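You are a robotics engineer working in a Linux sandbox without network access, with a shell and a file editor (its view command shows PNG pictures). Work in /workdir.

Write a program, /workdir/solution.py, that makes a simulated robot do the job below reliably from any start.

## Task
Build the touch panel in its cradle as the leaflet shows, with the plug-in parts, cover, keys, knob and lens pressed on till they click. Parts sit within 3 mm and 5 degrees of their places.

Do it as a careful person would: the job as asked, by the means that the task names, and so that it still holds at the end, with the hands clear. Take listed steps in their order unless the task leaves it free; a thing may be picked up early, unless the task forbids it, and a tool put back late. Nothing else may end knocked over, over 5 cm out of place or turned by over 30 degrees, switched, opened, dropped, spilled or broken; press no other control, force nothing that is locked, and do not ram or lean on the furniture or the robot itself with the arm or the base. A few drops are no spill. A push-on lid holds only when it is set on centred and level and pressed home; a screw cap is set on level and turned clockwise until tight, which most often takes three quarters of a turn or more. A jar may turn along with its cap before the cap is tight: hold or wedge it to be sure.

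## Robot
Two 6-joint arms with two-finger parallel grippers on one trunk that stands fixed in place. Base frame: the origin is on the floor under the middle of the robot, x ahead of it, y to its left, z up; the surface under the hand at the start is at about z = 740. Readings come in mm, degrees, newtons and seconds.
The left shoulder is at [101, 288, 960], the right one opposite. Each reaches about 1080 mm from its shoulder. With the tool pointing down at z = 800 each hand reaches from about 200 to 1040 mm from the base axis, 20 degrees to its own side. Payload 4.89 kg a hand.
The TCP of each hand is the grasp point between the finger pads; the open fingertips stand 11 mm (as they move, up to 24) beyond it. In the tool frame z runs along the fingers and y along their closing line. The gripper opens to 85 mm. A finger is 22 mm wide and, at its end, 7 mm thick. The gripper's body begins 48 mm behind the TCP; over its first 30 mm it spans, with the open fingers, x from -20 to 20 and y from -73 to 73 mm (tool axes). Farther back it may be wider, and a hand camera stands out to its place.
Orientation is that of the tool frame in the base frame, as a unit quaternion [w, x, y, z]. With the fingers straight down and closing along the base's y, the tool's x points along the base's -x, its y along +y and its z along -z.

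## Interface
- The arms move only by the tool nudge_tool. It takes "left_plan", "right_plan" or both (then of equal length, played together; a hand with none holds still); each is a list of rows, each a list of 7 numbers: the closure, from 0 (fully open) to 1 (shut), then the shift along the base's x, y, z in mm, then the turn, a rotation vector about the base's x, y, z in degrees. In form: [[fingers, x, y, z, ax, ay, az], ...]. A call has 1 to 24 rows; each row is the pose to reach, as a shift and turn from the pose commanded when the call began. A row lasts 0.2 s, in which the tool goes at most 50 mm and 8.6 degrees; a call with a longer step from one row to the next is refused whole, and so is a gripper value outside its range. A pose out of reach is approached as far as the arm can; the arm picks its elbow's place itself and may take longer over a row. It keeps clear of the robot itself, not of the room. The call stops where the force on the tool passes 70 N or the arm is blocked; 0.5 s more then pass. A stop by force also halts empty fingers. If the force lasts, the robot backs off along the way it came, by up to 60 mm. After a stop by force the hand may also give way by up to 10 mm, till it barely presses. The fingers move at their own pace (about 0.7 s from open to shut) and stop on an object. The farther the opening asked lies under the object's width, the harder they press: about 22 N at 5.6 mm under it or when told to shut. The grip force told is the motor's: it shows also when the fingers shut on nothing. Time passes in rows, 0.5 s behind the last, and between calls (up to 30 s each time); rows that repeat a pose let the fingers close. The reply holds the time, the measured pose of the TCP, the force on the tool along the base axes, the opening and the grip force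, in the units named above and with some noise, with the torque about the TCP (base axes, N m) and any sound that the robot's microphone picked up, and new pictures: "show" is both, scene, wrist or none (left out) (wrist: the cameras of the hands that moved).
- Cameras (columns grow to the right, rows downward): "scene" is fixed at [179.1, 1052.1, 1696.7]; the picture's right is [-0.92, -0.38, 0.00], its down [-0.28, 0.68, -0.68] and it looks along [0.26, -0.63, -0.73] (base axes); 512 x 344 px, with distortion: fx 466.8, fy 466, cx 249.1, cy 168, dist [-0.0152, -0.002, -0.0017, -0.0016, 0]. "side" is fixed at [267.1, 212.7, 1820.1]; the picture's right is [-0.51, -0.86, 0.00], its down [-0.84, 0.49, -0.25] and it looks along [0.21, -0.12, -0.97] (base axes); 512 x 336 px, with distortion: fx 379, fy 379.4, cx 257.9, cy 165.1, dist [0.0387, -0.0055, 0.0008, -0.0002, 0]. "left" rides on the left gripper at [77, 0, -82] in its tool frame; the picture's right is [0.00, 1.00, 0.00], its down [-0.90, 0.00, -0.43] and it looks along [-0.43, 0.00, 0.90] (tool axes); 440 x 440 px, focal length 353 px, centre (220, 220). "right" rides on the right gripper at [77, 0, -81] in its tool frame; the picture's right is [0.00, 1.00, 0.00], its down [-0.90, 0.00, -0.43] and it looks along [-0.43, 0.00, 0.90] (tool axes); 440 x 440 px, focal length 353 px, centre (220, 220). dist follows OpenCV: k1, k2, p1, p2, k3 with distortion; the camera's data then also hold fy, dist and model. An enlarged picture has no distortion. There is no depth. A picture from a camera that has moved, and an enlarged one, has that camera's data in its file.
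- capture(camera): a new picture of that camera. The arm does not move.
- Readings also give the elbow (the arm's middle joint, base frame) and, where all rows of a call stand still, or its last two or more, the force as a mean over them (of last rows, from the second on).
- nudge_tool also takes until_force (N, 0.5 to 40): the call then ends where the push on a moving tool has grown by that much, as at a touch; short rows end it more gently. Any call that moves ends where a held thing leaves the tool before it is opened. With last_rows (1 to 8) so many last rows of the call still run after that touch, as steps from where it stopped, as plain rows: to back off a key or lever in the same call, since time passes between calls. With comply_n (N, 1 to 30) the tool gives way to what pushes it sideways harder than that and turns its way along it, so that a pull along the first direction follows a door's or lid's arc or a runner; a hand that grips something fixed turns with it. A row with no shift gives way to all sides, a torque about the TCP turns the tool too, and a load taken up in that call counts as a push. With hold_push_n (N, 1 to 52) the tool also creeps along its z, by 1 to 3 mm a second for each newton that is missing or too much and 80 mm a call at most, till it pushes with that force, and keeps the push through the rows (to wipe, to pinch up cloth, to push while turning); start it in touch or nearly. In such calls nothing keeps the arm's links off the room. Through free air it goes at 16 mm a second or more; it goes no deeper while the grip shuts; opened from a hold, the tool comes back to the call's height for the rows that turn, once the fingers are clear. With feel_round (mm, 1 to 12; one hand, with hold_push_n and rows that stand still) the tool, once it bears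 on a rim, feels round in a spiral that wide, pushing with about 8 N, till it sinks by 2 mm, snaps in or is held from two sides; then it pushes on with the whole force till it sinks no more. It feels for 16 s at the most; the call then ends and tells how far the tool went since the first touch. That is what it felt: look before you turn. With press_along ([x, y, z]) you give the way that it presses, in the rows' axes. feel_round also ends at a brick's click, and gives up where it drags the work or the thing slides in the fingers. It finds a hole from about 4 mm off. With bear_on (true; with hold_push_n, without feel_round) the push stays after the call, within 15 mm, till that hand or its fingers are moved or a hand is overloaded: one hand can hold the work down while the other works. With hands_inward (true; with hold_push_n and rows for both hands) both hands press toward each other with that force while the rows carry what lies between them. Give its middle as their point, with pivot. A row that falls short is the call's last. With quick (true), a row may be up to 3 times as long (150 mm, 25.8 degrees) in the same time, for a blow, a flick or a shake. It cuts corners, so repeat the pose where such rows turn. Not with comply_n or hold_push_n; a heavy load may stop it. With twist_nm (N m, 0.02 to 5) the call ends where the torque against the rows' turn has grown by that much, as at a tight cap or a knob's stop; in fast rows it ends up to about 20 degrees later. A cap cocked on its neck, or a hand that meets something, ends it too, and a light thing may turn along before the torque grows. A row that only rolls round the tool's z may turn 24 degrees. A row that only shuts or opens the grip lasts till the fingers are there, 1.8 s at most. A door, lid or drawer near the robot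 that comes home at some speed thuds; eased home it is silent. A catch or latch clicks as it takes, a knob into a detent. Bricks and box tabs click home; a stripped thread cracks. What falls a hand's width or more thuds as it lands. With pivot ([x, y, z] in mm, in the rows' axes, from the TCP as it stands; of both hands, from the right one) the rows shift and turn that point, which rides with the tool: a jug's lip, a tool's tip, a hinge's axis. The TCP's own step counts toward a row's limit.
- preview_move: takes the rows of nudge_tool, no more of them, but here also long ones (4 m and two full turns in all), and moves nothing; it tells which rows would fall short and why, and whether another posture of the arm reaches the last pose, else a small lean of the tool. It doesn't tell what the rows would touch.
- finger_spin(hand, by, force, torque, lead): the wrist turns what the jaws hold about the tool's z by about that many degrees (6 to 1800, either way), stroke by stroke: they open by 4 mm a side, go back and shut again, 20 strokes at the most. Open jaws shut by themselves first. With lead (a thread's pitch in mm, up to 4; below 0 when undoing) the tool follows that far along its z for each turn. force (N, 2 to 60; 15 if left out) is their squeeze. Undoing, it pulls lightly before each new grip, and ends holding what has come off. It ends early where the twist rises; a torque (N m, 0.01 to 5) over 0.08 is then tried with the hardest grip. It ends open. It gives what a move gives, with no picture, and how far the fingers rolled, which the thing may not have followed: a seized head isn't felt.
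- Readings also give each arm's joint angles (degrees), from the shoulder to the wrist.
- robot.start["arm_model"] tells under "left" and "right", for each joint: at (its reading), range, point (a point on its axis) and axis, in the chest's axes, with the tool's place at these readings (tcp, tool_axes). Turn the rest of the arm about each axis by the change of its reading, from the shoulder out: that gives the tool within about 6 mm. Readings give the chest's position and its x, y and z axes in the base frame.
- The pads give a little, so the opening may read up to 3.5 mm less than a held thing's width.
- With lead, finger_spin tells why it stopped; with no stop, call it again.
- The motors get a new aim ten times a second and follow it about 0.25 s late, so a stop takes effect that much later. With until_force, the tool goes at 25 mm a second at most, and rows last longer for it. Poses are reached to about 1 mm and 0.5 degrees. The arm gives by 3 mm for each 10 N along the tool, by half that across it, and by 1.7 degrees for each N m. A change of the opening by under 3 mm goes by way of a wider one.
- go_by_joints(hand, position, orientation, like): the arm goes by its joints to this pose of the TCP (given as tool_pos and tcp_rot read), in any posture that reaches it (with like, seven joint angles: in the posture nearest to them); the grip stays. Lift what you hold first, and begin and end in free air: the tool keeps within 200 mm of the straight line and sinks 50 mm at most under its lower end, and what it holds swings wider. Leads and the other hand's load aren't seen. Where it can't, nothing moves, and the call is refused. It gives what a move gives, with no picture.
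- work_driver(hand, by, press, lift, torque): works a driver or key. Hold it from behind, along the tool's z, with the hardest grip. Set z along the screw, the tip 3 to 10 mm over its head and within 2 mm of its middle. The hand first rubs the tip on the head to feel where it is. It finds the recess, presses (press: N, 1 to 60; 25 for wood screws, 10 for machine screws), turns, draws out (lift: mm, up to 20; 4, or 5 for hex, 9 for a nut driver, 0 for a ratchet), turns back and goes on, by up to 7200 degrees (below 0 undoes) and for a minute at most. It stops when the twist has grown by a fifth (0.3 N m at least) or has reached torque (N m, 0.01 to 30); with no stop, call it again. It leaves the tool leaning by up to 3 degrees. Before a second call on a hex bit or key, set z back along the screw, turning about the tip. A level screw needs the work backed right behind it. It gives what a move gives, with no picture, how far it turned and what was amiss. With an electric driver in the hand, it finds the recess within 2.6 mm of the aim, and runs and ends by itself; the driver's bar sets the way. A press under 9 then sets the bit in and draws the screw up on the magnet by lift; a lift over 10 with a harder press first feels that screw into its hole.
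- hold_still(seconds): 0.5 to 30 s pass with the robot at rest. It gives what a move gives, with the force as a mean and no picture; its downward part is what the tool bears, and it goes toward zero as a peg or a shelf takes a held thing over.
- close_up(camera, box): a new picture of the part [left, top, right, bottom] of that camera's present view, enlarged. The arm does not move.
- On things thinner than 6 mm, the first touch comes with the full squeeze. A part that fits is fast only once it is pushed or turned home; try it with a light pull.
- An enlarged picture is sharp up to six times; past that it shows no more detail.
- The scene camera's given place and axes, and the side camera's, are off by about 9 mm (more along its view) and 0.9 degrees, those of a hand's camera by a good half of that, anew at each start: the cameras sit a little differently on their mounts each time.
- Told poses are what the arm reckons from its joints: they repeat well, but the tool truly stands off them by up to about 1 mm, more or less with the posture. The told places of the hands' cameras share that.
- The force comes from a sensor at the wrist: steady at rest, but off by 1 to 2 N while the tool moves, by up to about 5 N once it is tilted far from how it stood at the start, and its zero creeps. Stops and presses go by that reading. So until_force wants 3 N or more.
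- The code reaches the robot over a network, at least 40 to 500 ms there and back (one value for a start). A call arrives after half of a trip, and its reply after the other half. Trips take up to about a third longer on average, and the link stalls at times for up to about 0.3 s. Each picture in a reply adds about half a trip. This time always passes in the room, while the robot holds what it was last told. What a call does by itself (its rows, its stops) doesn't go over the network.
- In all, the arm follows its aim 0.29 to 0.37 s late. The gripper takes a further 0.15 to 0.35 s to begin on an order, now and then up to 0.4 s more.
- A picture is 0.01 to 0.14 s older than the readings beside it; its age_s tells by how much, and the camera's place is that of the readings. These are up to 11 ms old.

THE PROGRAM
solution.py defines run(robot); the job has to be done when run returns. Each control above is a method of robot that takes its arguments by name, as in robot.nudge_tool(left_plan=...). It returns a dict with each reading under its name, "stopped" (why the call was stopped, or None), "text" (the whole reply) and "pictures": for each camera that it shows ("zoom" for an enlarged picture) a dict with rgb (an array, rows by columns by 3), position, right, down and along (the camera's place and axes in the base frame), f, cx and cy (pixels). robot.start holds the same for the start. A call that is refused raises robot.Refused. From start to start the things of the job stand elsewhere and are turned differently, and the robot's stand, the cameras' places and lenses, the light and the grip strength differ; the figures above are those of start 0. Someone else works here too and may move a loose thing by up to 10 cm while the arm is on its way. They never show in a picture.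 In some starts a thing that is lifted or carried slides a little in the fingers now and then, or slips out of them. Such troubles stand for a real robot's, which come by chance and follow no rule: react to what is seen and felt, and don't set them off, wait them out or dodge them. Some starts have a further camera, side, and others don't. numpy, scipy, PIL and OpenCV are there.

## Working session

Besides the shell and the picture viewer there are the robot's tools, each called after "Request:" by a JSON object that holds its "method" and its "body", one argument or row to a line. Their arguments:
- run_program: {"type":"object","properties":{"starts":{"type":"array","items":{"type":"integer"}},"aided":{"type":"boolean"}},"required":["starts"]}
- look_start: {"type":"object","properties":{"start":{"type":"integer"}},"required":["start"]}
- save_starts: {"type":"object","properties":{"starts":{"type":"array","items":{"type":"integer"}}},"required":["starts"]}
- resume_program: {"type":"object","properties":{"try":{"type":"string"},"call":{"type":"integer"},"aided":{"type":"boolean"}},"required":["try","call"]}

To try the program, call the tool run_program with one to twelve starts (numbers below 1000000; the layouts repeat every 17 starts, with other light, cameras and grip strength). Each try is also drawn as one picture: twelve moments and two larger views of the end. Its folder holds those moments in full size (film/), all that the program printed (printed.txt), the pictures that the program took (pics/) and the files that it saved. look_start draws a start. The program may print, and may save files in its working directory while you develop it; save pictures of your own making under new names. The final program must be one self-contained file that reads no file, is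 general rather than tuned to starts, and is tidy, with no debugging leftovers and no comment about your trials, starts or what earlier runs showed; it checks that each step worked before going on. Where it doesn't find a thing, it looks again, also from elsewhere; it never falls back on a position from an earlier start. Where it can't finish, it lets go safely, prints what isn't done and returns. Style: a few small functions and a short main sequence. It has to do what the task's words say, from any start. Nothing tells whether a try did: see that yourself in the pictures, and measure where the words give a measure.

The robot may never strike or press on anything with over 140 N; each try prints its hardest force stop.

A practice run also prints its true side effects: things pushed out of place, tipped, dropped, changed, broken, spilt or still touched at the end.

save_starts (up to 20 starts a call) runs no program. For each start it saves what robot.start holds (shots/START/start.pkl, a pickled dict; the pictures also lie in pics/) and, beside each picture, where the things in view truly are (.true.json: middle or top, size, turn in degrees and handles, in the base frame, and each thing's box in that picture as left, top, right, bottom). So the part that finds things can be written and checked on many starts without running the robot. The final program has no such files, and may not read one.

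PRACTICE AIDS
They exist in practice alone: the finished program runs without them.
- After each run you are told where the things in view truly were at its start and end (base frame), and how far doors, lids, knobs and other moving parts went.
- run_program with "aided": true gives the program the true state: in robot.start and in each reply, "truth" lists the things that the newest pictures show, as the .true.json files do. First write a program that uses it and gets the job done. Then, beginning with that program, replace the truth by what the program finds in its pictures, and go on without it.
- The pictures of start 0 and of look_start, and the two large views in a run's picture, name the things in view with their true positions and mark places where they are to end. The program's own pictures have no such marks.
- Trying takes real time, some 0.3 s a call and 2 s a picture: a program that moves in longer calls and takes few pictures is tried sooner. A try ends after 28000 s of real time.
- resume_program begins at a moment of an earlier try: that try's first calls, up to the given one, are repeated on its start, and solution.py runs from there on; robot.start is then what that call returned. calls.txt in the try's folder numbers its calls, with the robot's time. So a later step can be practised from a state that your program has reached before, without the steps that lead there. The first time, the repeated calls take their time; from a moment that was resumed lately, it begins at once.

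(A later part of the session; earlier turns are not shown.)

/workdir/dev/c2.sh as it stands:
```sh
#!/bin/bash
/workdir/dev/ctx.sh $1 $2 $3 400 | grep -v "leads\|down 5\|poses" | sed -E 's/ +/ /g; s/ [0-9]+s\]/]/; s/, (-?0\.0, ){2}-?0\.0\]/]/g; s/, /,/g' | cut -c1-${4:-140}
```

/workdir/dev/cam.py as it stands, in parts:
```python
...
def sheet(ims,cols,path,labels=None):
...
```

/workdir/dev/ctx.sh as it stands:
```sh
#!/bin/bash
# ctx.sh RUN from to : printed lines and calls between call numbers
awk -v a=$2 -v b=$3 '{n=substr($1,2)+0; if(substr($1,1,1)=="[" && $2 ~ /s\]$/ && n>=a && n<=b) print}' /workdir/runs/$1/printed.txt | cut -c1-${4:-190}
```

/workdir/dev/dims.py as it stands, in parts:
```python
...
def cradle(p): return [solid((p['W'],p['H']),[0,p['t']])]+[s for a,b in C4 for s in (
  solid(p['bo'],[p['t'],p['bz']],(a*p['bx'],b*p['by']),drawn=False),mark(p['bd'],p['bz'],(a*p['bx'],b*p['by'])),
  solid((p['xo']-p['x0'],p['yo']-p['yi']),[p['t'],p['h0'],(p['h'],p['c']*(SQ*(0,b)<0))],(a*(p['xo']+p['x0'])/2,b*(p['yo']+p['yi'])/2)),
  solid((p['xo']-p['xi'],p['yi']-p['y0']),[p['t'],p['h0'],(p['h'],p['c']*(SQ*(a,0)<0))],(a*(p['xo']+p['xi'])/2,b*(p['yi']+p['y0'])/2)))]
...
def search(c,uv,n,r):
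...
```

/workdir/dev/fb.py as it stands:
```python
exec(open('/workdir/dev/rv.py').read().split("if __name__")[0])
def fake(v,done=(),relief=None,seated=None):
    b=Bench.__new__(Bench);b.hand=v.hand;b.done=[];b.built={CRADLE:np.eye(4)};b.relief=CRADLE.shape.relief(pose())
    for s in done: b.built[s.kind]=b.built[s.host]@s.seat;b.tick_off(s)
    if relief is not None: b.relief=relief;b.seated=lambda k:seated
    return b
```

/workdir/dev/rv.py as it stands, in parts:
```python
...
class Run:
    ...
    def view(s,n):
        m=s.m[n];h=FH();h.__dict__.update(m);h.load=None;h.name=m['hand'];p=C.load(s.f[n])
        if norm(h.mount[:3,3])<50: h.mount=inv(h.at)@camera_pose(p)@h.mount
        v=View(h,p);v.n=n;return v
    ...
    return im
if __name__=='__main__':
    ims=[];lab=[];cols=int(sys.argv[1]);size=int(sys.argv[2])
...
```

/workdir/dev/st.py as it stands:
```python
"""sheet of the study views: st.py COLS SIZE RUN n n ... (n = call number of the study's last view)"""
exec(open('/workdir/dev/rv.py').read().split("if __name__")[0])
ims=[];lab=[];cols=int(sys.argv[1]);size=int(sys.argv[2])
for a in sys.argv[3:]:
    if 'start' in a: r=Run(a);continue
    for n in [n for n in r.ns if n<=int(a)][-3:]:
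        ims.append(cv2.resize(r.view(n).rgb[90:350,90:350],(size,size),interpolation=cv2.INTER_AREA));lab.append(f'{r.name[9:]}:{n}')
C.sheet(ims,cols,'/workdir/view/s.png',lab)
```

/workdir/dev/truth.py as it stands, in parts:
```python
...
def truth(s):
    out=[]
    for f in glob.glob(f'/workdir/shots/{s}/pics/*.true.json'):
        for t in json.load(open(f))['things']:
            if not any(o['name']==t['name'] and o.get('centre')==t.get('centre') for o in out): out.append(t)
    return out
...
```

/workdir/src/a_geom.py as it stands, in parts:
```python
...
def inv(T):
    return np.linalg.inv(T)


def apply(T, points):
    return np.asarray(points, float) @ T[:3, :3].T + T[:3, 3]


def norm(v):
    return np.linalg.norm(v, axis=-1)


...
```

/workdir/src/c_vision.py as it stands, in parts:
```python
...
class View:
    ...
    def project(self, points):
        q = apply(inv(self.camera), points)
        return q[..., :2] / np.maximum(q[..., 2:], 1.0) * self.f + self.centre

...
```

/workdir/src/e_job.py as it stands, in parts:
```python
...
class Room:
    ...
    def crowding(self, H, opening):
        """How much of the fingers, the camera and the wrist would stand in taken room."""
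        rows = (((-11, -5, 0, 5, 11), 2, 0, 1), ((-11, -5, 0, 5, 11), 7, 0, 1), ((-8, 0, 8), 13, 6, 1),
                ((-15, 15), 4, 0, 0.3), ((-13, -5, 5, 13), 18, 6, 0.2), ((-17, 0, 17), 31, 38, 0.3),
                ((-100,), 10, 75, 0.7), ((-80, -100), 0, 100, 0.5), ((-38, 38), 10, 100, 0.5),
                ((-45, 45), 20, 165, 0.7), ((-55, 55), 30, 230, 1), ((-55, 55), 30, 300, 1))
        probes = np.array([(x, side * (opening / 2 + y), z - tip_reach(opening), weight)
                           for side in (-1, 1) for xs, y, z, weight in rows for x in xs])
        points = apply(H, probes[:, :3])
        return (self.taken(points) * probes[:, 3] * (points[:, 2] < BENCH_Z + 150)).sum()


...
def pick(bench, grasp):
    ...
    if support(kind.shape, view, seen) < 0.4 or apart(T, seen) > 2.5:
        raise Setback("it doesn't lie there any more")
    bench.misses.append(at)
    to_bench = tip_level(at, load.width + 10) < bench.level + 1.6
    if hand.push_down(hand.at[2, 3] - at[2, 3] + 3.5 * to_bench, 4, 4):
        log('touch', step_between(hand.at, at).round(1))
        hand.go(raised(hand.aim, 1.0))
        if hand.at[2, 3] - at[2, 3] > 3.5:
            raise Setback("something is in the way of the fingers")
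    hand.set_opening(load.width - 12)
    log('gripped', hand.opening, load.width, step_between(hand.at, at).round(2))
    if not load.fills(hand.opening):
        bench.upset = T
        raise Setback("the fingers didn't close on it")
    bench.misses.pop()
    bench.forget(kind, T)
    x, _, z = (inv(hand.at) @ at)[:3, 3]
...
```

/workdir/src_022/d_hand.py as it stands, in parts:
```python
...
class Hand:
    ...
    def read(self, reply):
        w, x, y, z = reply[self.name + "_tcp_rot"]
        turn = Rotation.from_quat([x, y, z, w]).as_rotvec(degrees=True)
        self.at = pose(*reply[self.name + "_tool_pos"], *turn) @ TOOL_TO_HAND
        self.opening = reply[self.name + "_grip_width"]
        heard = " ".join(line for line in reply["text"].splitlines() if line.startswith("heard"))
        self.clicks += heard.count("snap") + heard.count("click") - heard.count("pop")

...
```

Request:
{"method": "run_program", "body": {
  "starts": [0,2,4,5,7,10],
  "aided": true
}}

```text
start 0: the program ran to its end; ended at 6186 s after 3288 calls; force stops 0; side effects: none; picture: runs/023_start0/film.png
truly, at the start (base frame, mm): back shell middle [631.0, 321.0, 761.0], turned -94.0 degrees; circuit board middle [440.0, 458.0, 747.0], turned -168.0 degrees; spacer middle [660.0, 136.0, 751.0], turned -57.0 degrees; spacer middle [408.0, 201.0, 751.0], turned 101.0 degrees; spacer middle [526.0, 268.0, 751.0], turned 121.0 degrees; spacer middle [351.0, 249.0, 751.0], turned 116.0 degrees; display carrier middle [503.0, -107.0, 746.0], turned 89.0 degrees; display module middle [673.0, 490.0, 748.0], turned -12.0 degrees; cover glass middle [565.0, -329.0, 748.0], turned 32.0 degrees; relay middle [333.0, 429.0, 748.0], turned 86.0 degrees; relay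 middle [454.0, 268.0, 748.0], turned 173.0 degrees; terminal block middle [342.0, -185.0, 748.0], turned 98.0 degrees; buzzer middle [508.0, 331.0, 747.0], turned -95.0 degrees; front cover middle [644.0, -150.0, 768.0], turned -89.0 degrees; green key cap middle [404.0, 47.0, 748.0], turned -8.0 degrees; yellow key cap middle [475.0, -226.0, 748.0], turned -93.0 degrees
truly, at the end (base frame, mm): back shell middle [560.0, 100.0, 771.0], turned -90.0 degrees; circuit board middle [561.0, 99.0, 767.0], turned -90.0 degrees; spacer middle [602.0, 27.0, 773.0], turned 110.0 degrees; spacer middle [602.0, 171.0, 773.0], turned 124.0 degrees; display carrier middle [560.0, 99.0, 790.0], turned -90.0 degrees; display module middle [574.0, 111.0, 790.0], turned -90.0 degrees; cover glass middle [574.0, 111.0, 795.0], turned 90.0 degrees; relay middle [580.0, 143.0, 770.0], turned -90.0 degrees; relay middle [369.0, 50.0, 746.0], turned -90.0 degrees; terminal block middle [542.0, 53.0, 770.0], turned -91.0 degrees; buzzer middle [580.0, 53.0, 769.0], turned -108.0 degrees; front cover middle [560.0, 100.0, 786.0], turned -90.0 degrees; green key cap middle [527.0, 154.0, 804.0], turned -90.0 degrees; yellow key cap middle [527.0, 124.0, 804.0], turned 0.0 degrees; blue key cap middle [527.0, 94.0, 804.0], turned -90.0 degrees; red key cap middle [578.0, 81.0, 805.0], turned -156.0 degrees
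07, 89, -1)]
[3250 6117s] study knob 0.1 (506.3 -575.9 770.6 yaw 63.2 tilt 90.1) 18.5
[3250 6117s] truth []
[3265 6142s] poses knob [(0.0, 0.0, 1, 1), (0.0, 0.0, 87, 1), (0.0, 0.0, 90, 1), (0.0, 0.0, 91, -1), (0.0, 0.0, 91, -1), (0.0, 0.0, 88, 1)]
[3265 6142s] study knob 0.0 (268.1 310.2 704.7 yaw 17.7 tilt 0.0) -35.2
[3265 6142s] truth []
[3287 6184s] FAILED knob it isn't in sight
[3288 6186s] real 5069 cpu 1170
============================================================================================================================================================================================================================================================================================================================================================================================================================================================================================================================================================================================================================================================================================================================================================================================================================================================================================================================================================================================================================================================================================================================================================================================================================================================================================================================================================================================================================================================================================================================================================================================================================================================================================================================================================================================================================================================================================================================================================================
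buzz 112, term 131, rela 75, rela 354 FAIL, spac 799 FAIL, spac 118, spac 73, spac 208, gree 164, yell 73, blue 135, red  277 FAIL, lens 139, knob 358 FAIL
[3288] real 5069 cpu 1170

start 2: the program ran to its end; ended at 5698 s after 2865 calls; force stops 0; side effects: none; picture: runs/023_start2/film.png
truly, at the start (base frame, mm): back shell middle [759.0, 278.0, 761.0], turned 92.0 degrees; circuit board middle [585.0, 271.0, 747.0], turned 79.0 degrees; spacer middle [581.0, 406.0, 751.0], turned 9.0 degrees; spacer middle [674.0, 190.0, 751.0], turned 166.0 degrees; spacer middle [787.0, 22.0, 751.0], turned 98.0 degrees; spacer middle [572.0, 126.0, 751.0], turned -64.0 degrees; display carrier middle [582.0, -224.0, 746.0], turned -95.0 degrees; display module middle [727.0, 447.0, 751.0], turned -6.0 degrees; cover glass middle [689.0, -348.0, 749.0], turned -1.0 degrees; relay middle [734.0, -80.0, 748.0], turned 173.0 degrees; relay middle [620.0, -91.0, 748.0], turned 14.0 degrees; terminal block middle [774.0, -60.0, 748.0], turned 124.0 degrees; buzzer middle [543.0, -14.0, 747.0], turned -134.0 degrees; front cover middle [731.0, -209.0, 768.0], turned -97.0 degrees; green key cap middle [477.0, 8.0, 748.0], turned 130.0 degrees; yellow key cap middle [441.0, -245.0, 748.0], turned 119.0 degrees
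truly, at the end (base frame, mm): back shell middle [660.0, 50.0, 771.0], turned 90.0 degrees; circuit board middle [661.0, 50.0, 767.0], turned -90.0 degrees; spacer middle [619.0, -22.0, 773.0], turned -40.0 degrees; spacer middle [703.0, -22.0, 773.0], turned 108.0 degrees; display carrier middle [661.0, 50.0, 790.0], turned -90.0 degrees; display module middle [675.0, 62.0, 790.0], turned -90.0 degrees; cover glass middle [675.0, 62.0, 795.0], turned 90.0 degrees; relay middle [680.0, 94.0, 770.0], turned -90.0 degrees; relay middle [701.0, 104.0, 770.0], turned -91.0 degrees; terminal block middle [676.0, 294.0, 748.0], turned 0.0 degrees; buzzer middle [680.0, 4.0, 769.0], turned -56.0 degrees; front cover middle [660.0, 50.0, 786.0], turned -90.0 degrees; green key cap middle [628.0, 104.0, 804.0], turned 90.0 degrees; yellow key cap middle [628.0, 74.0, 804.0], turned -90.0 degrees; blue key cap middle [627.0, 44.0, 804.0], turned -90.0 degrees; red key cap middle [627.0, 14.0, 804.0], turned -90.0 degrees
1)]
[2831 5629s] study knob 0.28 (598.2 -30.6 751.8 yaw -0.0 tilt 90.1) -0.1
[2831 5629s] truth []
[2842 5656s] poses knob [(1.0, 0.07, 90, 1), (0.9, 0.05, 91, -1), (0.9, 0.06, 90, 1), (0.8, 0.05, 86, 1), (0.7, 0.04, 86, 1), (0.5, 0.04, 92, -1)]
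[2842 5656s] study knob 0.07 (705.6 693.0 819.7 yaw 125.8 tilt 90.0) 67.4
[2842 5656s] truth []
[2864 5696s] FAILED knob it isn't in sight
[2865 5698s] real 4732 cpu 1271
============================================================================================================================================================================================================================================================================================================================================================================================================================================================================================================================================================================================================================================================================================================================================================================================================================================================================================================================================================================================================================================================================================================================================================================================================================================================================================================================================================================================================================================================================================================================================================================================================================================================================================================================================================================================================================================================================================================================================================================
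buzz 132, term 303 FAIL, rela 74, rela 178 FAIL, spac 73, spac 76, spac 172, spac 340 FAIL, gree 196, yell 142, blue 106, red  163, lens 281, knob 357 FAIL
[2865] real 4732 cpu 1271

start 4: the program ran to its end; ended at 5134 s after 2833 calls; force stops 0; side effects: none; picture: runs/023_start4/film.png
truly, at the start (base frame, mm): back shell middle [573.0, 318.0, 761.0], turned -90.0 degrees; circuit board middle [401.0, 355.0, 747.0], turned -109.0 degrees; spacer middle [568.0, 2.0, 751.0], turned -78.0 degrees; spacer middle [622.0, 42.0, 751.0], turned -130.0 degrees; spacer middle [468.0, 241.0, 751.0], turned -75.0 degrees; spacer middle [581.0, 43.0, 751.0], turned -31.0 degrees; display carrier middle [380.0, -135.0, 746.0], turned -90.0 degrees; display module middle [613.0, 475.0, 743.0], turned -21.0 degrees; cover glass middle [546.0, -308.0, 748.0], turned 1.0 degrees; relay middle [325.0, 215.0, 748.0], turned -28.0 degrees; relay middle [295.0, 137.0, 748.0], turned 51.0 degrees; terminal block middle [251.0, 120.0, 748.0], turned -132.0 degrees; buzzer middle [573.0, 93.0, 747.0], turned 160.0 degrees; front cover middle [508.0, -157.0, 768.0], turned -96.0 degrees; green key cap middle [213.0, -32.0, 748.0], turned 41.0 degrees; yellow key cap middle [314.0, -26.0, 748.0], turned -56.0 degrees
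truly, at the end (base frame, mm): back shell middle [460.0, 100.0, 771.0], turned -90.0 degrees; circuit board middle [461.0, 99.0, 767.0], turned -90.0 degrees; spacer middle [418.0, 27.0, 773.0], turned 57.0 degrees; spacer middle [418.0, 171.0, 773.0], turned 23.0 degrees; spacer middle [502.0, 171.0, 773.0], turned -67.0 degrees; spacer middle [502.0, 27.0, 773.0], turned -120.0 degrees; display carrier middle [460.0, 99.0, 790.0], turned -90.0 degrees; display module middle [474.0, 112.0, 790.0], turned -90.0 degrees; cover glass middle [474.0, 112.0, 795.0], turned 90.0 degrees; relay middle [442.0, 143.0, 770.0], turned 90.0 degrees; relay middle [480.0, 143.0, 770.0], turned 90.0 degrees; terminal block middle [442.0, 53.0, 770.0], turned -90.0 degrees; buzzer middle [482.0, 95.0, 769.0], turned -67.0 degrees; front cover middle [460.0, 100.0, 786.0], turned -90.0 degrees; green key cap middle [427.0, 154.0, 804.0], turned 90.0 degrees; yellow key cap middle [427.0, 124.0, 804.0], turned -90.0 degrees
89)]
[2824 5118s] held [([0.0, -0.0, -0.0, -0.0, -0.0, -0.0], 0.92), ([0.0, -0.0, -0.0, -0.0, -0.0, -0.0], 0.92)]
[2824 5118s] host [ 0.01 -0.31 -0.   -0.   -0.   -0.  ] 0.23 11
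[2825 5120s] settled [-0.07 -0.21 15.27  0.35 -0.15 -0.12]
[2826 5124s]    >> heard: snap
[2826 5124s] down 5 [ 0.13 -0.71  0.37  0.27 -0.06 -0.12] 1
[2832 5130s] CHECK knob [ 0.16 -0.56 -0.59  0.03 -0.19  0.  ] 0.89 0.89
[2833 5134s] real 4459 cpu 1148
============================================================================================================================================================================================================================================================================================================================================================================================================================================================================================================================================================================================================================================================================================================================================================================================================================================================================================================================================================================================================================================================================================================================================================================================================================================================================================================================================================================================================================================================================================================================================================================================================================================================================================================================================================================================================================================================================================================================================================================
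buzz 349 FAIL, term 379, rela 73, rela 192, spac 71, spac 87, spac 189, spac 255, gree 100, yell 131, blue 175, red  198, lens 214, knob 135
[2833] real 4459 cpu 1148

start 5: the program ran to its end; ended at 8020 s after 3257 calls; force stops 0; side effects: none; picture: runs/023_start5/film.png
truly, at the start (base frame, mm): back shell middle [760.0, 283.0, 761.0], turned -95.0 degrees; circuit board middle [630.0, 285.0, 747.0], turned -90.0 degrees; spacer middle [538.0, 121.0, 751.0], turned -84.0 degrees; spacer middle [496.0, 212.0, 751.0], turned 27.0 degrees; spacer middle [507.0, 345.0, 751.0], turned 147.0 degrees; spacer middle [668.0, -311.0, 751.0], turned 130.0 degrees; display carrier middle [616.0, -159.0, 746.0], turned -91.0 degrees; display module middle [747.0, 444.0, 751.0], turned -6.0 degrees; cover glass middle [745.0, -387.0, 747.0], turned 24.0 degrees; relay middle [474.0, -102.0, 748.0], turned 117.0 degrees; relay middle [531.0, 44.0, 748.0], turned 95.0 degrees; terminal block middle [838.0, 154.0, 748.0], turned -148.0 degrees; buzzer middle [534.0, 218.0, 747.0], turned 144.0 degrees; front cover middle [846.0, -250.0, 768.0], turned -178.0 degrees; green key cap middle [543.0, 169.0, 748.0], turned -173.0 degrees; yellow key cap middle [507.0, -305.0, 748.0], turned -103.0 degrees
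truly, at the end (base frame, mm): back shell middle [710.0, 50.0, 771.0], turned -90.0 degrees; circuit board middle [710.0, 50.0, 767.0], turned -90.0 degrees; spacer middle [752.0, 122.0, 773.0], turned -73.0 degrees; spacer middle [752.0, -22.0, 773.0], turned -122.0 degrees; spacer middle [668.0, 122.0, 773.0], turned 107.0 degrees; spacer middle [745.0, 4.0, 773.0], turned 130.0 degrees; display carrier middle [710.0, 50.0, 790.0], turned -90.0 degrees; display module middle [724.0, 61.0, 790.0], turned -90.0 degrees; cover glass middle [724.0, 61.0, 795.0], turned 90.0 degrees; relay middle [729.0, 94.0, 770.0], turned -90.0 degrees; relay middle [712.0, 148.0, 758.0], turned -89.0 degrees; terminal block middle [691.0, 4.0, 770.0], turned 90.0 degrees; buzzer middle [709.0, 81.0, 769.0], turned 180.0 degrees; front cover middle [710.0, 50.0, 786.0], turned -90.0 degrees; green key cap middle [677.0, 104.0, 804.0], turned 179.0 degrees; yellow key cap middle [677.0, 74.0, 804.0], turned 90.0 degrees
[3224 7944s] study knob 0.07 (709.5 690.5 825.9 yaw -57.6 tilt 89.9) 73.3
[3224 7944s] truth []
[3234 7970s] poses knob [(6.0, 0.25, 90, 1), (5.7, 0.23, 88, 1), (5.1, 0.21, 90, 1), (4.9, 0.21, 89, -1), (4.9, 0.21, 89, -1), (4.4, 0.19, 90, 1)]
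[3234 7970s] study knob 0.25 (644.6 117.4 753.9 yaw 145.9 tilt 90.0) 1.2
[3234 7970s] truth []
[3256 8017s] FAILED knob it isn't in sight
[3257 8020s] real 5840 cpu 1598
============================================================================================================================================================================================================================================================================================================================================================================================================================================================================================================================================================================================================================================================================================================================================================================================================================================================================================================================================================================================================================================================================================================================================================================================================================================================================================================================================================================================================================================================================================================================================================================================================================================================================================================================================================================================================================================================================================================================================================================
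buzz 378 FAIL, term 227, rela 73, rela 93 FAIL, spac 91, spac 141, spac 351, spac 367 FAIL, gree 182, yell 106, blue 113, red  85, lens 289 FAIL, knob 351 FAIL
[3257] real 5840 cpu 1598

start 7: the program ran to its end; ended at 8559 s after 3865 calls; force stops 0; side effects: tp spacer0 on the floor; picture: runs/023_start7/film.png
truly, at the start (base frame, mm): back shell middle [615.0, 361.0, 761.0], turned -93.0 degrees; circuit board middle [474.0, 373.0, 747.0], turned 84.0 degrees; spacer middle [392.0, 80.0, 751.0], turned 139.0 degrees; spacer middle [683.0, 160.0, 751.0], turned -88.0 degrees; spacer middle [450.0, -244.0, 751.0], turned -100.0 degrees; spacer middle [704.0, -56.0, 751.0], turned -129.0 degrees; display carrier middle [476.0, -132.0, 746.0], turned -87.0 degrees; display module middle [591.0, 505.0, 751.0], turned 1.0 degrees; cover glass middle [612.0, -308.0, 749.0], turned -1.0 degrees; relay middle [443.0, 530.0, 748.0], turned 165.0 degrees; relay middle [582.0, 236.0, 748.0], turned -9.0 degrees; terminal block middle [344.0, 272.0, 748.0], turned 114.0 degrees; buzzer middle [681.0, 114.0, 747.0], turned -33.0 degrees; front cover middle [620.0, -135.0, 768.0], turned -90.0 degrees; green key cap middle [390.0, -6.0, 748.0], turned -31.0 degrees; yellow key cap middle [545.0, -18.0, 748.0], turned -83.0 degrees
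truly, at the end (base frame, mm): back shell middle [560.0, 100.0, 771.0], turned -90.0 degrees; circuit board middle [561.0, 100.0, 767.0], turned -90.0 degrees; spacer middle [133.0, 50.0, 11.0], turned -26.0 degrees; spacer middle [602.0, 172.0, 773.0], turned -70.0 degrees; spacer middle [518.0, 28.0, 773.0], turned 75.0 degrees; spacer middle [704.0, -56.0, 751.0], turned -129.0 degrees; display carrier middle [560.0, 101.0, 790.0], turned -90.0 degrees; display module middle [574.0, 113.0, 790.0], turned -90.0 degrees; cover glass middle [574.0, 112.0, 795.0], turned 90.0 degrees; relay middle [580.0, 144.0, 770.0], turned 90.0 degrees; relay middle [542.0, 144.0, 770.0], turned -90.0 degrees; terminal block middle [542.0, 54.0, 770.0], turned -90.0 degrees; buzzer middle [559.0, 155.0, 769.0], turned 0.0 degrees; front cover middle [560.0, 100.0, 786.0], turned -90.0 degrees; green key cap middle [527.0, 154.0, 804.0], turned -90.0 degrees; yellow key cap middle [587.0, 124.0, 805.0], turned -94.0 degrees
held [([0.0, 0.0, 0.0, 0.0, -0.0, 0.0], 0.91), ([0.0, 0.0, 0.0, 0.0, -0.0, 0.0], 0.91)]
[3853 8535s] host [ 0.05  0.21  0.    0.   -0.   -0.  ] 0.23 16
[3857 8541s] settled [-0.36 -0.49 15.5  -0.24  0.09  0.05]
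[3858 8546s]    >> heard: snap
[3858 8546s] down 5 [ 0.04 -0.39  0.2  -0.07  0.09 -0.03] 1
[3864 8553s] CHECK knob [-0.25  0.43 -0.37  0.13  0.18 -0.  ] 0.98 0.96
[3865 8558s] real 6642 cpu 1854
============================================================================================================================================================================================================================================================================================================================================================================================================================================================================================================================================================================================================================================================================================================================================================================================================================================================================================================================================================================================================================================================================================================================================================================================================================================================================================================================================================================================================================================================================================================================================================================================================================================================================================================================================================================================================================================================================================================================================================================
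buzz 352 FAIL, term 548, rela 368 FAIL, rela 95, spac 73, spac 389 FAIL, spac 316 FAIL, spac 349, gree 140, yell 256 FAIL, blue 176, red  108, lens 329 FAIL, knob 109
[3865] real 6642 cpu 1854

start 10: the program ran to its end; ended at 5696 s after 2758 calls; force stops 0; side effects: none; picture: runs/023_start10/film.png
truly, at the start (base frame, mm): back shell middle [635.0, 434.0, 761.0], turned -87.0 degrees; circuit board middle [480.0, 459.0, 747.0], turned -84.0 degrees; spacer middle [493.0, 43.0, 751.0], turned -125.0 degrees; spacer middle [506.0, 341.0, 751.0], turned 151.0 degrees; spacer middle [385.0, 283.0, 751.0], turned 42.0 degrees; spacer middle [719.0, 182.0, 751.0], turned -63.0 degrees; display carrier middle [445.0, -184.0, 746.0], turned 75.0 degrees; display module middle [670.0, 627.0, 748.0], turned -18.0 degrees; cover glass middle [597.0, -201.0, 749.0], turned 1.0 degrees; relay middle [345.0, 392.0, 748.0], turned 50.0 degrees; relay middle [328.0, 34.0, 748.0], turned 84.0 degrees; terminal block middle [713.0, 87.0, 748.0], turned 73.0 degrees; buzzer middle [655.0, 164.0, 747.0], turned 161.0 degrees; front cover middle [617.0, -61.0, 768.0], turned -100.0 degrees; green key cap middle [433.0, 102.0, 748.0], turned 35.0 degrees; yellow key cap middle [444.0, 1.0, 748.0], turned 172.0 degrees
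truly, at the end (base frame, mm): back shell middle [560.0, 200.0, 771.0], turned -90.0 degrees; circuit board middle [560.0, 200.0, 767.0], turned -90.0 degrees; spacer middle [602.0, 128.0, 773.0], turned -134.0 degrees; spacer middle [518.0, 215.0, 773.0], turned -167.0 degrees; spacer middle [519.0, 272.0, 773.0], turned -80.0 degrees; spacer middle [603.0, 272.0, 773.0], turned -62.0 degrees; display carrier middle [561.0, 200.0, 790.0], turned -90.0 degrees; display module middle [575.0, 212.0, 790.0], turned -90.0 degrees; cover glass middle [575.0, 212.0, 795.0], turned 90.0 degrees; relay middle [579.0, 244.0, 770.0], turned -90.0 degrees; relay middle [541.0, 244.0, 770.0], turned -90.0 degrees; terminal block middle [490.0, -20.0, 746.0], turned -102.0 degrees; buzzer middle [553.0, 130.0, 769.0], turned 135.0 degrees; front cover middle [560.0, 200.0, 786.0], turned -90.0 degrees; green key cap middle [527.0, 254.0, 804.0], turned 90.0 degrees; yellow key cap middle [527.0, 224.0, 804.0], turned 90.0 degrees
46 5676s] held [([0.0, 0.0, -0.0, -0.0, -0.0, -0.0], 0.91), ([0.0, 0.0, -0.0, -0.0, -0.0, -0.0], 0.91)]
[2746 5676s] host [ 0.21  0.61 -0.   -0.   -0.    0.  ] 0.87 27
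[2750 5682s] settled [ 0.58 -0.41 15.39 -0.34  0.03 -0.31]
[2751 5686s]    >> heard: snap
[2751 5686s] down 5 [ 0.38  0.09  0.19 -0.18  0.03 -0.31] 1
[2757 5692s] CHECK knob [ 0.32 -0.1  -0.11 -0.17  0.07 -0.  ] 0.93 0.93
[2758 5696s] real 4784 cpu 1329
============================================================================================================================================================================================================================================================================================================================================================================================================================================================================================================================================================================================================================================================================================================================================================================================================================================================================================================================================================================================================================================================================================================================================================================================================================================================================================================================================================================================================================================================================================================================================================================================================================================================================================================================================================================================================================================================================================================================================================================
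buzz 371 FAIL, term 266 FAIL, rela 143, rela 205, spac 73, spac 73, spac 137, spac 434 FAIL, gree 259, yell 116, blue 100, red  74, lens 111, knob 136
[2758] real 4784 cpu 1329
```

```bash
cd /workdir && cat > dev/ep.py <<'P'
"""condensed episodes: ep.py BATCH [all]"""
import sys,re,glob
for f in sorted(glob.glob(f'/workdir/runs/{sys.argv[1]}_start*/printed.txt')):
    run=f.split('/')[-2][9:]
    for ep in re.split(r'\] ===== ',open(f).read())[1:]:
        L=ep.split('\n');name=L[0]
        if 'DROP' not in ep: continue
        fail='FAILED' in ep
        if not fail and len(sys.argv)<3: continue
        if len(sys.argv)>2 and sys.argv[2] not in ('all',) and sys.argv[2] not in name: continue
        out=[];on=False;bad=0;last=None
        for l in L:
            m=re.match(r'\[(\d+) \d+s\] (\S+) ?(.*)',l)
            if not m: continue
            n,k,rest=m.groups()
            if k=='DROP': on=True;out.append(f'@{n}')
            if not on: continue
            if k=='study':
                g=re.search(r'(-?[\d.]+) \((\S+) (\S+) (\S+) yaw \S+ tilt (\S+)\)',rest);last=(n,float(g[1]),[float(x) for x in g.groups()[1:4]],float(g[5]))
            elif k=='truth':
                t=eval(rest);near=[q for q in t if (q[0][0]-last[2][0])**2+(q[0][1]-last[2][1])**2<30**2]
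                if near or last[1]>0.6: out.append(f'S{last[0]}:{last[1]:.2f}/{last[3]:.0f}'+(f'({near[0][1]},z{near[0][0][2]:.0f})' if near else '(?)'))
                else: out.append('.')
            elif k=='search': out.append('R')
            elif k=='grasp': out.append('g'+rest[0]+str(round(float(rest.split()[1]))))
            elif k=='SETBACK' and len(out)>1: out.append('<'+rest.replace('something is','').replace('the fingers','')[:26].strip()+'>')
            elif k in('DRAG','LOST') and len(out)>1: out.append(k)
            elif k=='FAILED': out.append('FAIL')
        print(run,name[:6],' '.join(out).replace('. .','..').replace('. .','..'))
P
python3 dev/ep.py 023
```

```text
0 spacer @809 . R S843:0.83/0(0,z751) gl0 <it doesn't go into its sea> S921:0.82/0(0,z751) gl0 <it doesn't go into its sea> S1004:0.80/0(0,z751) gl0 <it doesn't go into its sea> S1092:0.83/0(0,z751) gl0 <it doesn't go into its sea> S1179:0.85/0(0,z751) gl1 <it doesn't go into its sea> S1271:0.82/0(0,z751) gl1 <it doesn't go into its sea> S1353:0.81/0(0,z751) gl1 <it doesn't go into its sea> S1435:0.81/0(0,z751) gl1 <it doesn't go into its sea> S1516:0.80/0(0,z751) gl1 <it doesn't go into its sea> FAIL
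0 red ke @2528 . R S2564:0.89/90(?) gl38 gl35 <in the way of> S2590:0.88/90(?) gl40 gl38 <in the way of> S2616:0.89/90(?) gl41 gl39 <in the way of> S2642:0.90/90(?) gl45 gl43 <in the way of> S2669:0.89/90(?) gl48 gl44 <in the way of> S2695:0.87/90(?) gl53 gl48 <in the way of> S2721:0.90/90(?) gl52 gl50 <in the way of> S2747:0.89/90(?) gl54 gl52 <in the way of> S2773:0.90/90(?) gl57 gl55 <in the way of> FAIL
0 knob @2945 . R ....... R ........ R ........ FAIL
10 buzzer @136 . R . R ...... R . R .. S321:0.22/92(90,z769) .... R ........ FAIL
10 termin @507 . R S541:0.98/91(90,z746) gl1 <in the way of> S562:0.95/91(90,z746) gl4 <in the way of> S583:0.96/91(90,z746) gl7 gl6 DRAG S610:0.98/91(90,z746) gl2 <in the way of> S631:0.98/91(90,z746) gl5 <in the way of> S656:0.98/91(90,z746) gl8 DRAG S681:0.98/91(90,z746) gl4 <in the way of> S703:0.97/91(90,z746) gl6 gl4 S735:0.96/92(90,z746) gl6 gl0 FAIL
10 spacer @1438 . R ....... R . R . R . R ..... R ........ FAIL
2 termin @282 . R S318:0.98/91(90,z746) gl2 S348:0.97/179(?) gl1 S377:0.96/90(90,z754) gl1 S406:0.97/179(?) gl1 S435:0.96/90(90,z754) gl0 S463:0.98/179(0,z748) gl1 S494:0.97/90(90,z754) gl0 S522:0.98/180(?) gl0 S551:0.94/90(90,z754) gl0 FAIL
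2 spacer @1478 FAIL
2 knob @2523 . R ....... R ........ R ........ FAIL
4 buzzer @136 . R ....... R ........ R ........ FAIL
5 buzzer @144 . R ....... R ........ R . R ....... FAIL
5 lens @2702 . R . R . R S2780:0.93/0(?) gl14 <in the way of> S2799:0.93/0(?) gl18 <in the way of> S2818:0.91/0(?) gl20 <in the way of> S2837:0.93/0(?) gl20 <in the way of> S2856:0.93/0(?) gl20 <in the way of> S2875:0.92/0(?) gl23 <in the way of> S2895:0.92/0(?) gl23 <in the way of> FAIL
5 knob @2921 . R ....... R ........ R ........ FAIL
7 buzzer @135 . R ....... R ........ R ........ FAIL
7 relay @1034 . R S1068:1.00/0(0,z748) gl1 <the left hand didn't get t> S1105:1.00/0(0,z748) gl1 <the left hand didn't get t> S1142:1.00/0(0,z748) gl1 <the left hand didn't get t> S1179:1.00/0(0,z748) gl1 <the left hand didn't get t> S1216:1.00/0(0,z748) gl1 <the left hand didn't get t> S1253:1.00/0(0,z748) gl1 <the left hand didn't get t> S1289:1.00/0(0,z748) gl1 <the left hand didn't get t> S1325:1.00/0(0,z748) gl1 <the left hand didn't get t> S1361:1.00/0(0,z748) gl1 <the left hand didn't get t> FAIL
7 spacer @1573 . R . R .. S1650:0.86/90(90,z746) gl8 gl5 <didn't close on it> S1676:0.86/90(90,z746) gl13 gl10 <didn't close on it> S1709:0.81/88(90,z746) gl13 gl13 DRAG S1736:0.93/91(90,z746) gl4 gl4 <it slipped in> LOST . R . R .. S1829:0.83/84(81,z769) gl29 gl34 <in the way of> S1854:0.85/84(81,z769) gl32 gl37 <in the way of> S1880:0.80/96(81,z769) gl33 <in the way of> S1904:0.86/84(81,z769) gl34 gl40 <in the way of> S1929:0.86/84(81,z769) gl37 gl43 <in the way of> FAIL
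7 yellow @2916 . R S2950:0.90/52(52,z805) gl28 gl28 <in the way of> S2975:0.91/52(52,z805) gl31 gl31 <in the way of> S3000:0.89/52(52,z805) gl34 gl34 <in the way of> S3025:0.90/52(52,z805) gl37 gl36 <in the way of> S3051:0.90/52(52,z805) gl39 gl39 <in the way of> S3076:0.89/52(52,z805) gl41 gl41 <in the way of> S3101:0.89/52(52,z805) gl43 gl42 <in the way of> S3126:0.90/52(52,z805) gl45 gl45 <in the way of> FAIL
7 lens @3442 . R S3479:0.91/90(?) gl27 gl28 <didn't close on it> S3506:0.91/90(?) gl29 gl27 S3541:0.92/90(?) gl4 <in the way of> S3563:0.90/90(?) gl6 gl2 S3597:0.92/90(?) gl6 gl0 S3631:0.92/90(?) gl4 gl0 S3664:0.92/90(?) gl6 gl0 S3697:0.91/90(?) gl5 gl0 S3731:0.91/90(?) gl6 gl0 FAIL
```

```bash
cd /workdir && echo H; dev/c2.sh 023_start7 1025 1105 190 | grep -v truth| head -24; echo E; dev/c2.sh 023_start10 541 660 170 | grep -v "truth\|hover" | head -24; echo G;  dev/c2.sh 023_start7 3563 3665 170 | grep -v "truth\|hover\|held\|ref" | head -24
```

```text
H
[1026] hover [-0.03 -0.44 -0.02 0. -0. 0.05] 1.0 1.0
[1028] gripped 20.1 20 [-0.32 0.16 0.81 0.18 0.14 0.11]
[1029] ref [-0.68 0.11 -0. 0. 0. -0.06] 0.77
[1032] held [([-0.0,0.0,0.0],0.79),([-0.0,0.0,0.0],0.79)]
[1034] held [([0.0,0.1,-0.1],0.85),([0.0,0.1,-0.2],0.88)]
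[1034] DROP relay [-38. 24.]
[1035] SETBACK it slipped in the fingers
[1036] LOST relay (622.9 131.3 809.6 yaw -96.1 tilt 0.5) 30.0
[1048] study relay 0.0 (599.5 106.1 712.9 yaw -1.1 tilt 0.0) -27.1
[1058] search [(0.64,[578.0,141.0,767.0]),(0.64,[580.0,236.0,744.0]),(0.64,[588.0,154.0,769.0]),(0.64,[403.0,229.0,792.0]),(0.64,[788.0,239.0,782.0]),(0.64,[425.0,231.0,807.0])]
[1068] study relay 1.0 (582.0 236.6 739.6 yaw -9.1 tilt 0.0) -0.4
[1069] grasp left 0.85 (582.0 236.6 771.1 yaw -99.1 tilt 0.0) (579.0 143.4 792.7 yaw 0.0 tilt 0.0) 20 0
[1072] hover [ 0.3 0.88 -0.05 -0. 0. 0.11] 1.0 1.0
[1074] gripped 20.1 20 [-0.41 0.23 -0.39 0.16 -0.01 -0.19]
[1075] ref [-0.9 0.07 0. -0. -0. -0.07] 0.87
[1078] held [([-0.0,0.2,-0.1],0.79),([-0.0,0.2,-0.1],0.8)]
[1080] held [([0.0,0.1,-0.1],0.82),([0.0,0.1,-0.4],0.86)]
[1081] >> heard: snap
[1082] held [([0.0,0.1,-0.3],0.89),([0.0,0.1,-0.3],0.88)]
[1082] host [-0.52 0.41 -0.01 0. 0. -0.01] 0.76 54
[1084] SETBACK the left hand didn't get there (fell short)
[1089] held [([0.0,0.2,1.2],0.82),([0.0,0.2,1.2],0.84)]
[1091] held [([-0.0,0.2,1.3],0.81),([-0.0,0.2,1.4],0.82)]
[1105] study relay 1.0 (581.9 236.1 739.6 yaw -9.0 tilt 0.0) -0.4
E
[541] study terminal block 0.98 (398.2 116.5 745.2 yaw 49.1 tilt 91.4) -1.2
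[545] grasp left 0.9 (418.9 98.5 762.4 yaw -40.5 tilt 56.4) (389.9 180.9 767.1 yaw -60.0 tilt 35.0) 28 0
[549] touch [ 0.4 -0.1 -4.5 0.1 -0.1 -0. ]
[550] SETBACK something is in the way of the fingers
[562] study terminal block 0.95 (398.3 116.5 745.5 yaw 49.0 tilt 91.3) -0.9
[566] grasp left 3.87 (419.0 98.4 762.4 yaw -40.9 tilt 56.3) (390.0 180.9 767.1 yaw -60.0 tilt 35.0) 28 0
[570] touch [ 0.7 -0.3 -3.9 -0.1 -0.1 -0.1]
[571] SETBACK something is in the way of the fingers
[583] study terminal block 0.96 (398.2 116.6 745.6 yaw 49.0 tilt 91.4) -0.9
[587] grasp left 6.87 (419.0 98.5 762.3 yaw -40.9 tilt 56.4) (389.9 180.9 767.1 yaw -60.0 tilt 35.0) 28 0
[591] grasp left 5.75 (399.5 115.4 767.6 yaw 139.0 tilt 23.6) (466.3 42.2 767.6 yaw 19.0 tilt 23.6) 28 0
[595] DRAG terminal block [ 34. -94. 0.] 2.54
[598] rub from -0.4
[600] rub to -0.4
[610] study terminal block 0.98 (429.8 31.9 745.5 yaw 48.9 tilt 90.9) -0.8
[614] grasp left 2.2 (450.4 13.8 762.5 yaw -40.9 tilt 55.9) (505.4 30.2 767.1 yaw -30.0 tilt 35.0) 28 0
[618] touch [ 0.6 -0.1 -6.4 -0. -0.3 -0. ]
[619] SETBACK something is in the way of the fingers
[631] study terminal block 0.98 (429.7 31.8 745.7 yaw 49.0 tilt 91.0) -0.6
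[635] grasp left 4.89 (450.3 13.7 762.4 yaw -40.9 tilt 56.0) (505.3 30.1 767.1 yaw -30.0 tilt 35.0) 28 0
[643] touch [-0.3 -0.1 -7.2 -0.1 0. 0.3]
[644] SETBACK something is in the way of the fingers
[656] study terminal block 0.98 (429.5 31.9 745.6 yaw 48.8 tilt 91.2) -0.8
[660] grasp left 7.92 (450.2 13.8 762.4 yaw -41.5 tilt 56.2) (505.1 30.2 767.1 yaw -30.0 tilt 35.0) 28 0
G
[3563] study lens 0.9 (392.8 38.0 747.1 yaw -3.5 tilt 89.9) -0.4
[3567] grasp left 6.42 (420.5 40.7 767.6 yaw -21.2 tilt 56.3) (464.2 -73.8 767.7 yaw -30.0 tilt 35.0) 15 0
[3571] grasp left 2.07 (404.1 37.8 768.7 yaw -0.9 tilt 4.9) (402.5 100.0 768.7 yaw -0.9 tilt 4.9) 15 0
[3577] gripped 14.9 15 [ 0.22 0.18 0.16 0.25 -0.14 -0.25]
[3597] study lens 0.92 (392.0 97.8 747.1 yaw -177.8 tilt 90.0) -0.4
[3601] grasp left 6.13 (419.7 97.1 763.3 yaw -1.5 tilt 55.0) (384.1 51.5 767.6 yaw -60.0 tilt 35.0) 15 0
[3605] grasp left 0.06 (407.1 97.4 768.0 yaw -1.5 tilt 15.0) (406.2 29.8 768.0 yaw -1.5 tilt 15.0) 15 0
[3610] gripped 14.9 15 [-0.14 0.7 0.1 -0.05 -0.24 -0.12]
[3631] study lens 0.92 (392.9 28.6 747.0 yaw -4.3 tilt 89.8) -0.5
[3635] grasp left 4.28 (420.5 27.3 763.4 yaw -2.7 tilt 54.8) (469.2 -73.5 767.7 yaw -30.0 tilt 35.0) 15 0
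[3639] grasp left 0.05 (407.8 27.9 768.0 yaw -2.7 tilt 14.8) (406.1 109.7 768.0 yaw -2.7 tilt 14.8) 15 0
[3644] gripped 14.9 15 [-0.2 0.17 -0.36 0.02 -0.02 0.22]
[3664] study lens 0.92 (393.0 108.3 746.9 yaw -178.2 tilt 90.3) -0.6
```

```bash
cd /workdir && python3 dev/st.py 6 240 023_start10 541 023_start2 348 377 463 023_start7 3597 2950 023_start0 2564 023_start5 2780
```

```text
(no output)
```

View /workdir/view/s.png

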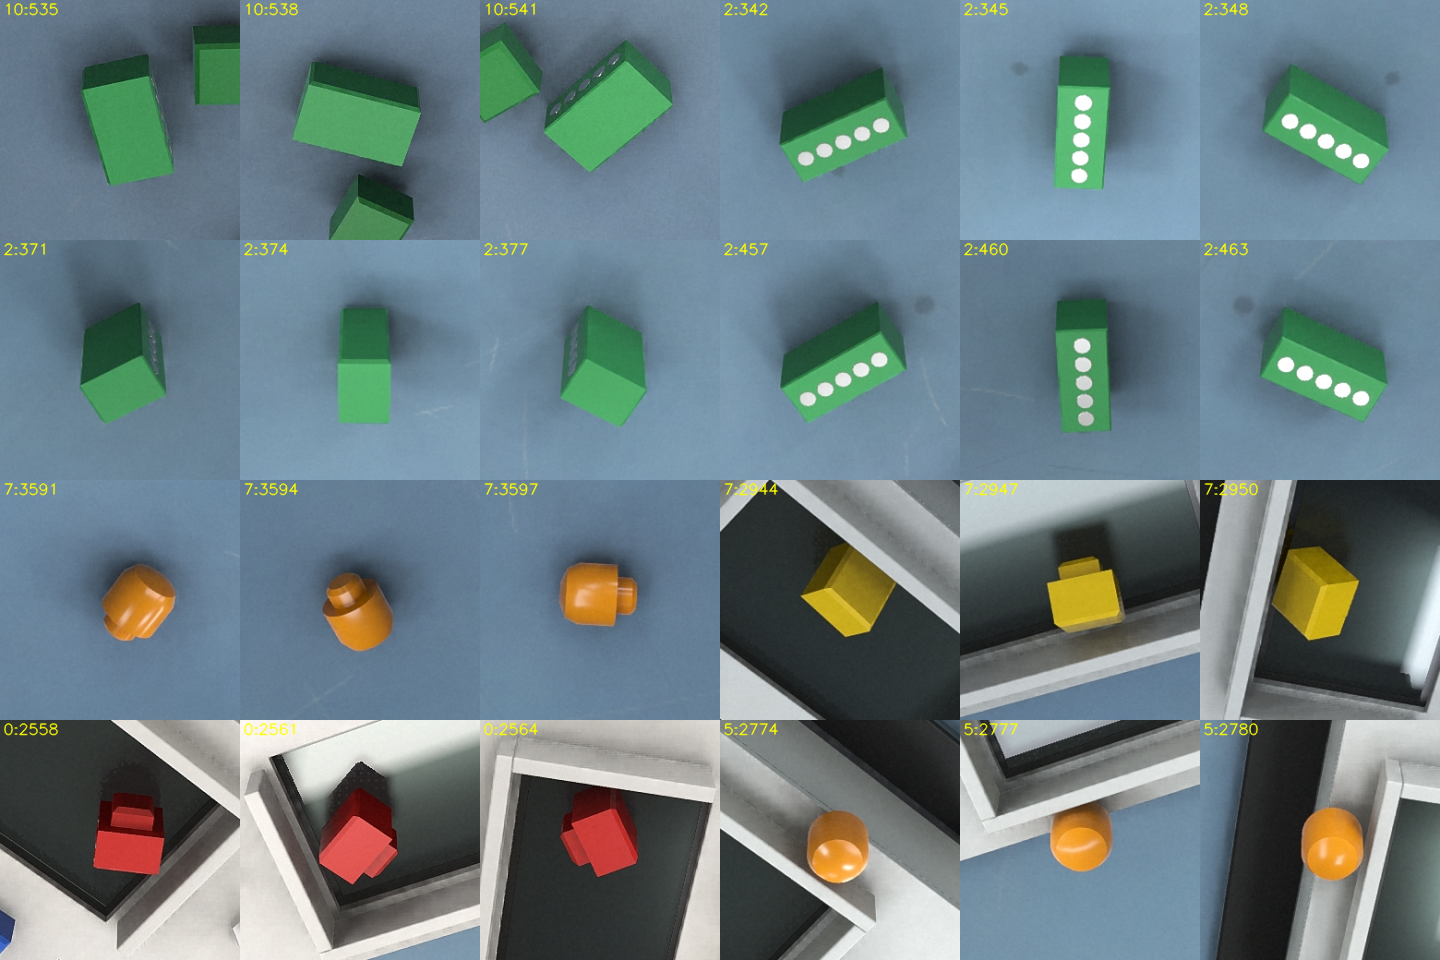

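```bash
cd /workdir && sed -n 547,550p runs/023_start10/calls_full.txt | cut -c1-330; sed -n 618,618p runs/023_start10/calls_full.txt | cut -c1-330; cat > dev/cases.py <<'P'
"""first search of each drop, with the true place of the dropped part"""
exec(open('/workdir/dev/fb.py').read())
import os,re
def cases(batch):
    out=[]
    for d in sorted(glob.glob(f'/workdir/runs/{batch}_start*')):
        r=Run(os.path.basename(d));txt=open(d+'/printed.txt').read()
        drops=[int(n) for n in re.findall(r'\[(\d+) \d+s\] DROP',txt)]
        for n,nx in zip(drops,drops[1:]+[1e9]):
            ks=[k for k in r.keep if k['what']=='search' and n<k['n']<min(nx,n+40)]
            if not ks: continue
            k=ks[0];things=lambda m:(r.truth[m]['things'] if isinstance(r.truth[m],dict) else r.truth[m])
            before=[t['centre'] for m in r.truth if m<n for t in things(m) if t['name']==k['kind']]
            now=[t for m in r.truth if n+2<m<=k['n'] for t in things(m) if t['name']==k['kind'] and all(norm(np.subtract(t['centre'],c))>3 for c in before)]
            out.append((r,k,now[-1] if now else None))
    return out
if __name__=='__main__':
    ims=[];lab=[]
    for r,k,t in cases(sys.argv[1]):
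        if k['kind'] not in sys.argv[2:]: continue
        v=r.view([m for m in r.ns if m<=k['n']][-2])
        print(r.name,k['n'],k['kind'],t and (apply(inv(v.hand.cradle),t['centre']).round(),t['tilt']))
        im=v.rgb.copy()
        if t: cv2.circle(im,tuple(v.project(np.array(t['centre'])).astype(int).tolist()),20,(255,0,0),1)
        c=v.project(v.hand.cradle[:3,3]+(0,0,20)).clip(130,310).astype(int)
        ims.append(cv2.resize(im[c[1]-130:c[1]+130,c[0]-130:c[0]+130],(340,340),interpolation=cv2.INTER_CUBIC));lab.append(f"{r.name[9:]}:{k['n']}")
    C.sheet(ims,4,'/workdir/view/s.png',lab)
P
python3 dev/cases.py 023 buzzer knob
```

```text
547 1104.9 nudge_tool left 1 [0.55, 0.0, 0.0, 0.0, 0.0, 0.0, 0.0] {} -> [418.9, 98.4, 807.9] [-2.5, 1.9, 1.7] 38.4 0.0 []
548 1104.9 close_up  0  {'camera': 'left', 'box': [154, 265, 278, 389]} -> ['3.55 times; it has an f, cx and cy of its own']
549 1108.6 nudge_tool left 13 [0.55, 0.0, 0.0, -48.98, 0.0, -0.0, -0.0] {'until_force': 4} -> [418.5, 98.6, 766.9] [-2.6, 1.3, 1.0] 38.4 0.1 ["stopped in row 13 (left hand): the force on the tool changed by as much as was asked; the commanded pose now lies on the row's line, as far along as the tool got"]
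550 1109.6 nudge_tool left 1 [0.55, 0.0, 0.0, 1.0, 0.0, -0.0, -0.0] {} -> [418.6, 98.5, 768.1] [-2.0, 1.6, 1.0] 38.4 0.1 []
618 1248.5 nudge_tool left 13 [0.55, 0.0, 0.0, -48.13, -0.0, 0.0, 0.0] {'until_force': 4} -> [449.8, 13.9, 768.9] [-2.5, 1.9, 1.2] 38.4 0.1 ["stopped in row 12 (left hand): the force on the tool changed by as much as was asked; the commanded pose now lies on the row's line, as far along as the tool got"]
023_start0 2969 knob None
023_start10 160 buzzer (array([70., -5., 29.]), 90)
023_start10 2660 knob None
023_start2 173 buzzer (array([ -26., -205.,    7.]), 180)
023_start2 2547 knob None
023_start4 160 buzzer (array([ 5., 22., 28.]), 90)
023_start4 2736 knob None
023_start5 169 buzzer (array([-16.,  -2.,  41.]), 0)
023_start5 2947 knob None
023_start7 159 buzzer (array([-52.,   2.,  29.]), 90)
023_start7 3794 knob None
```

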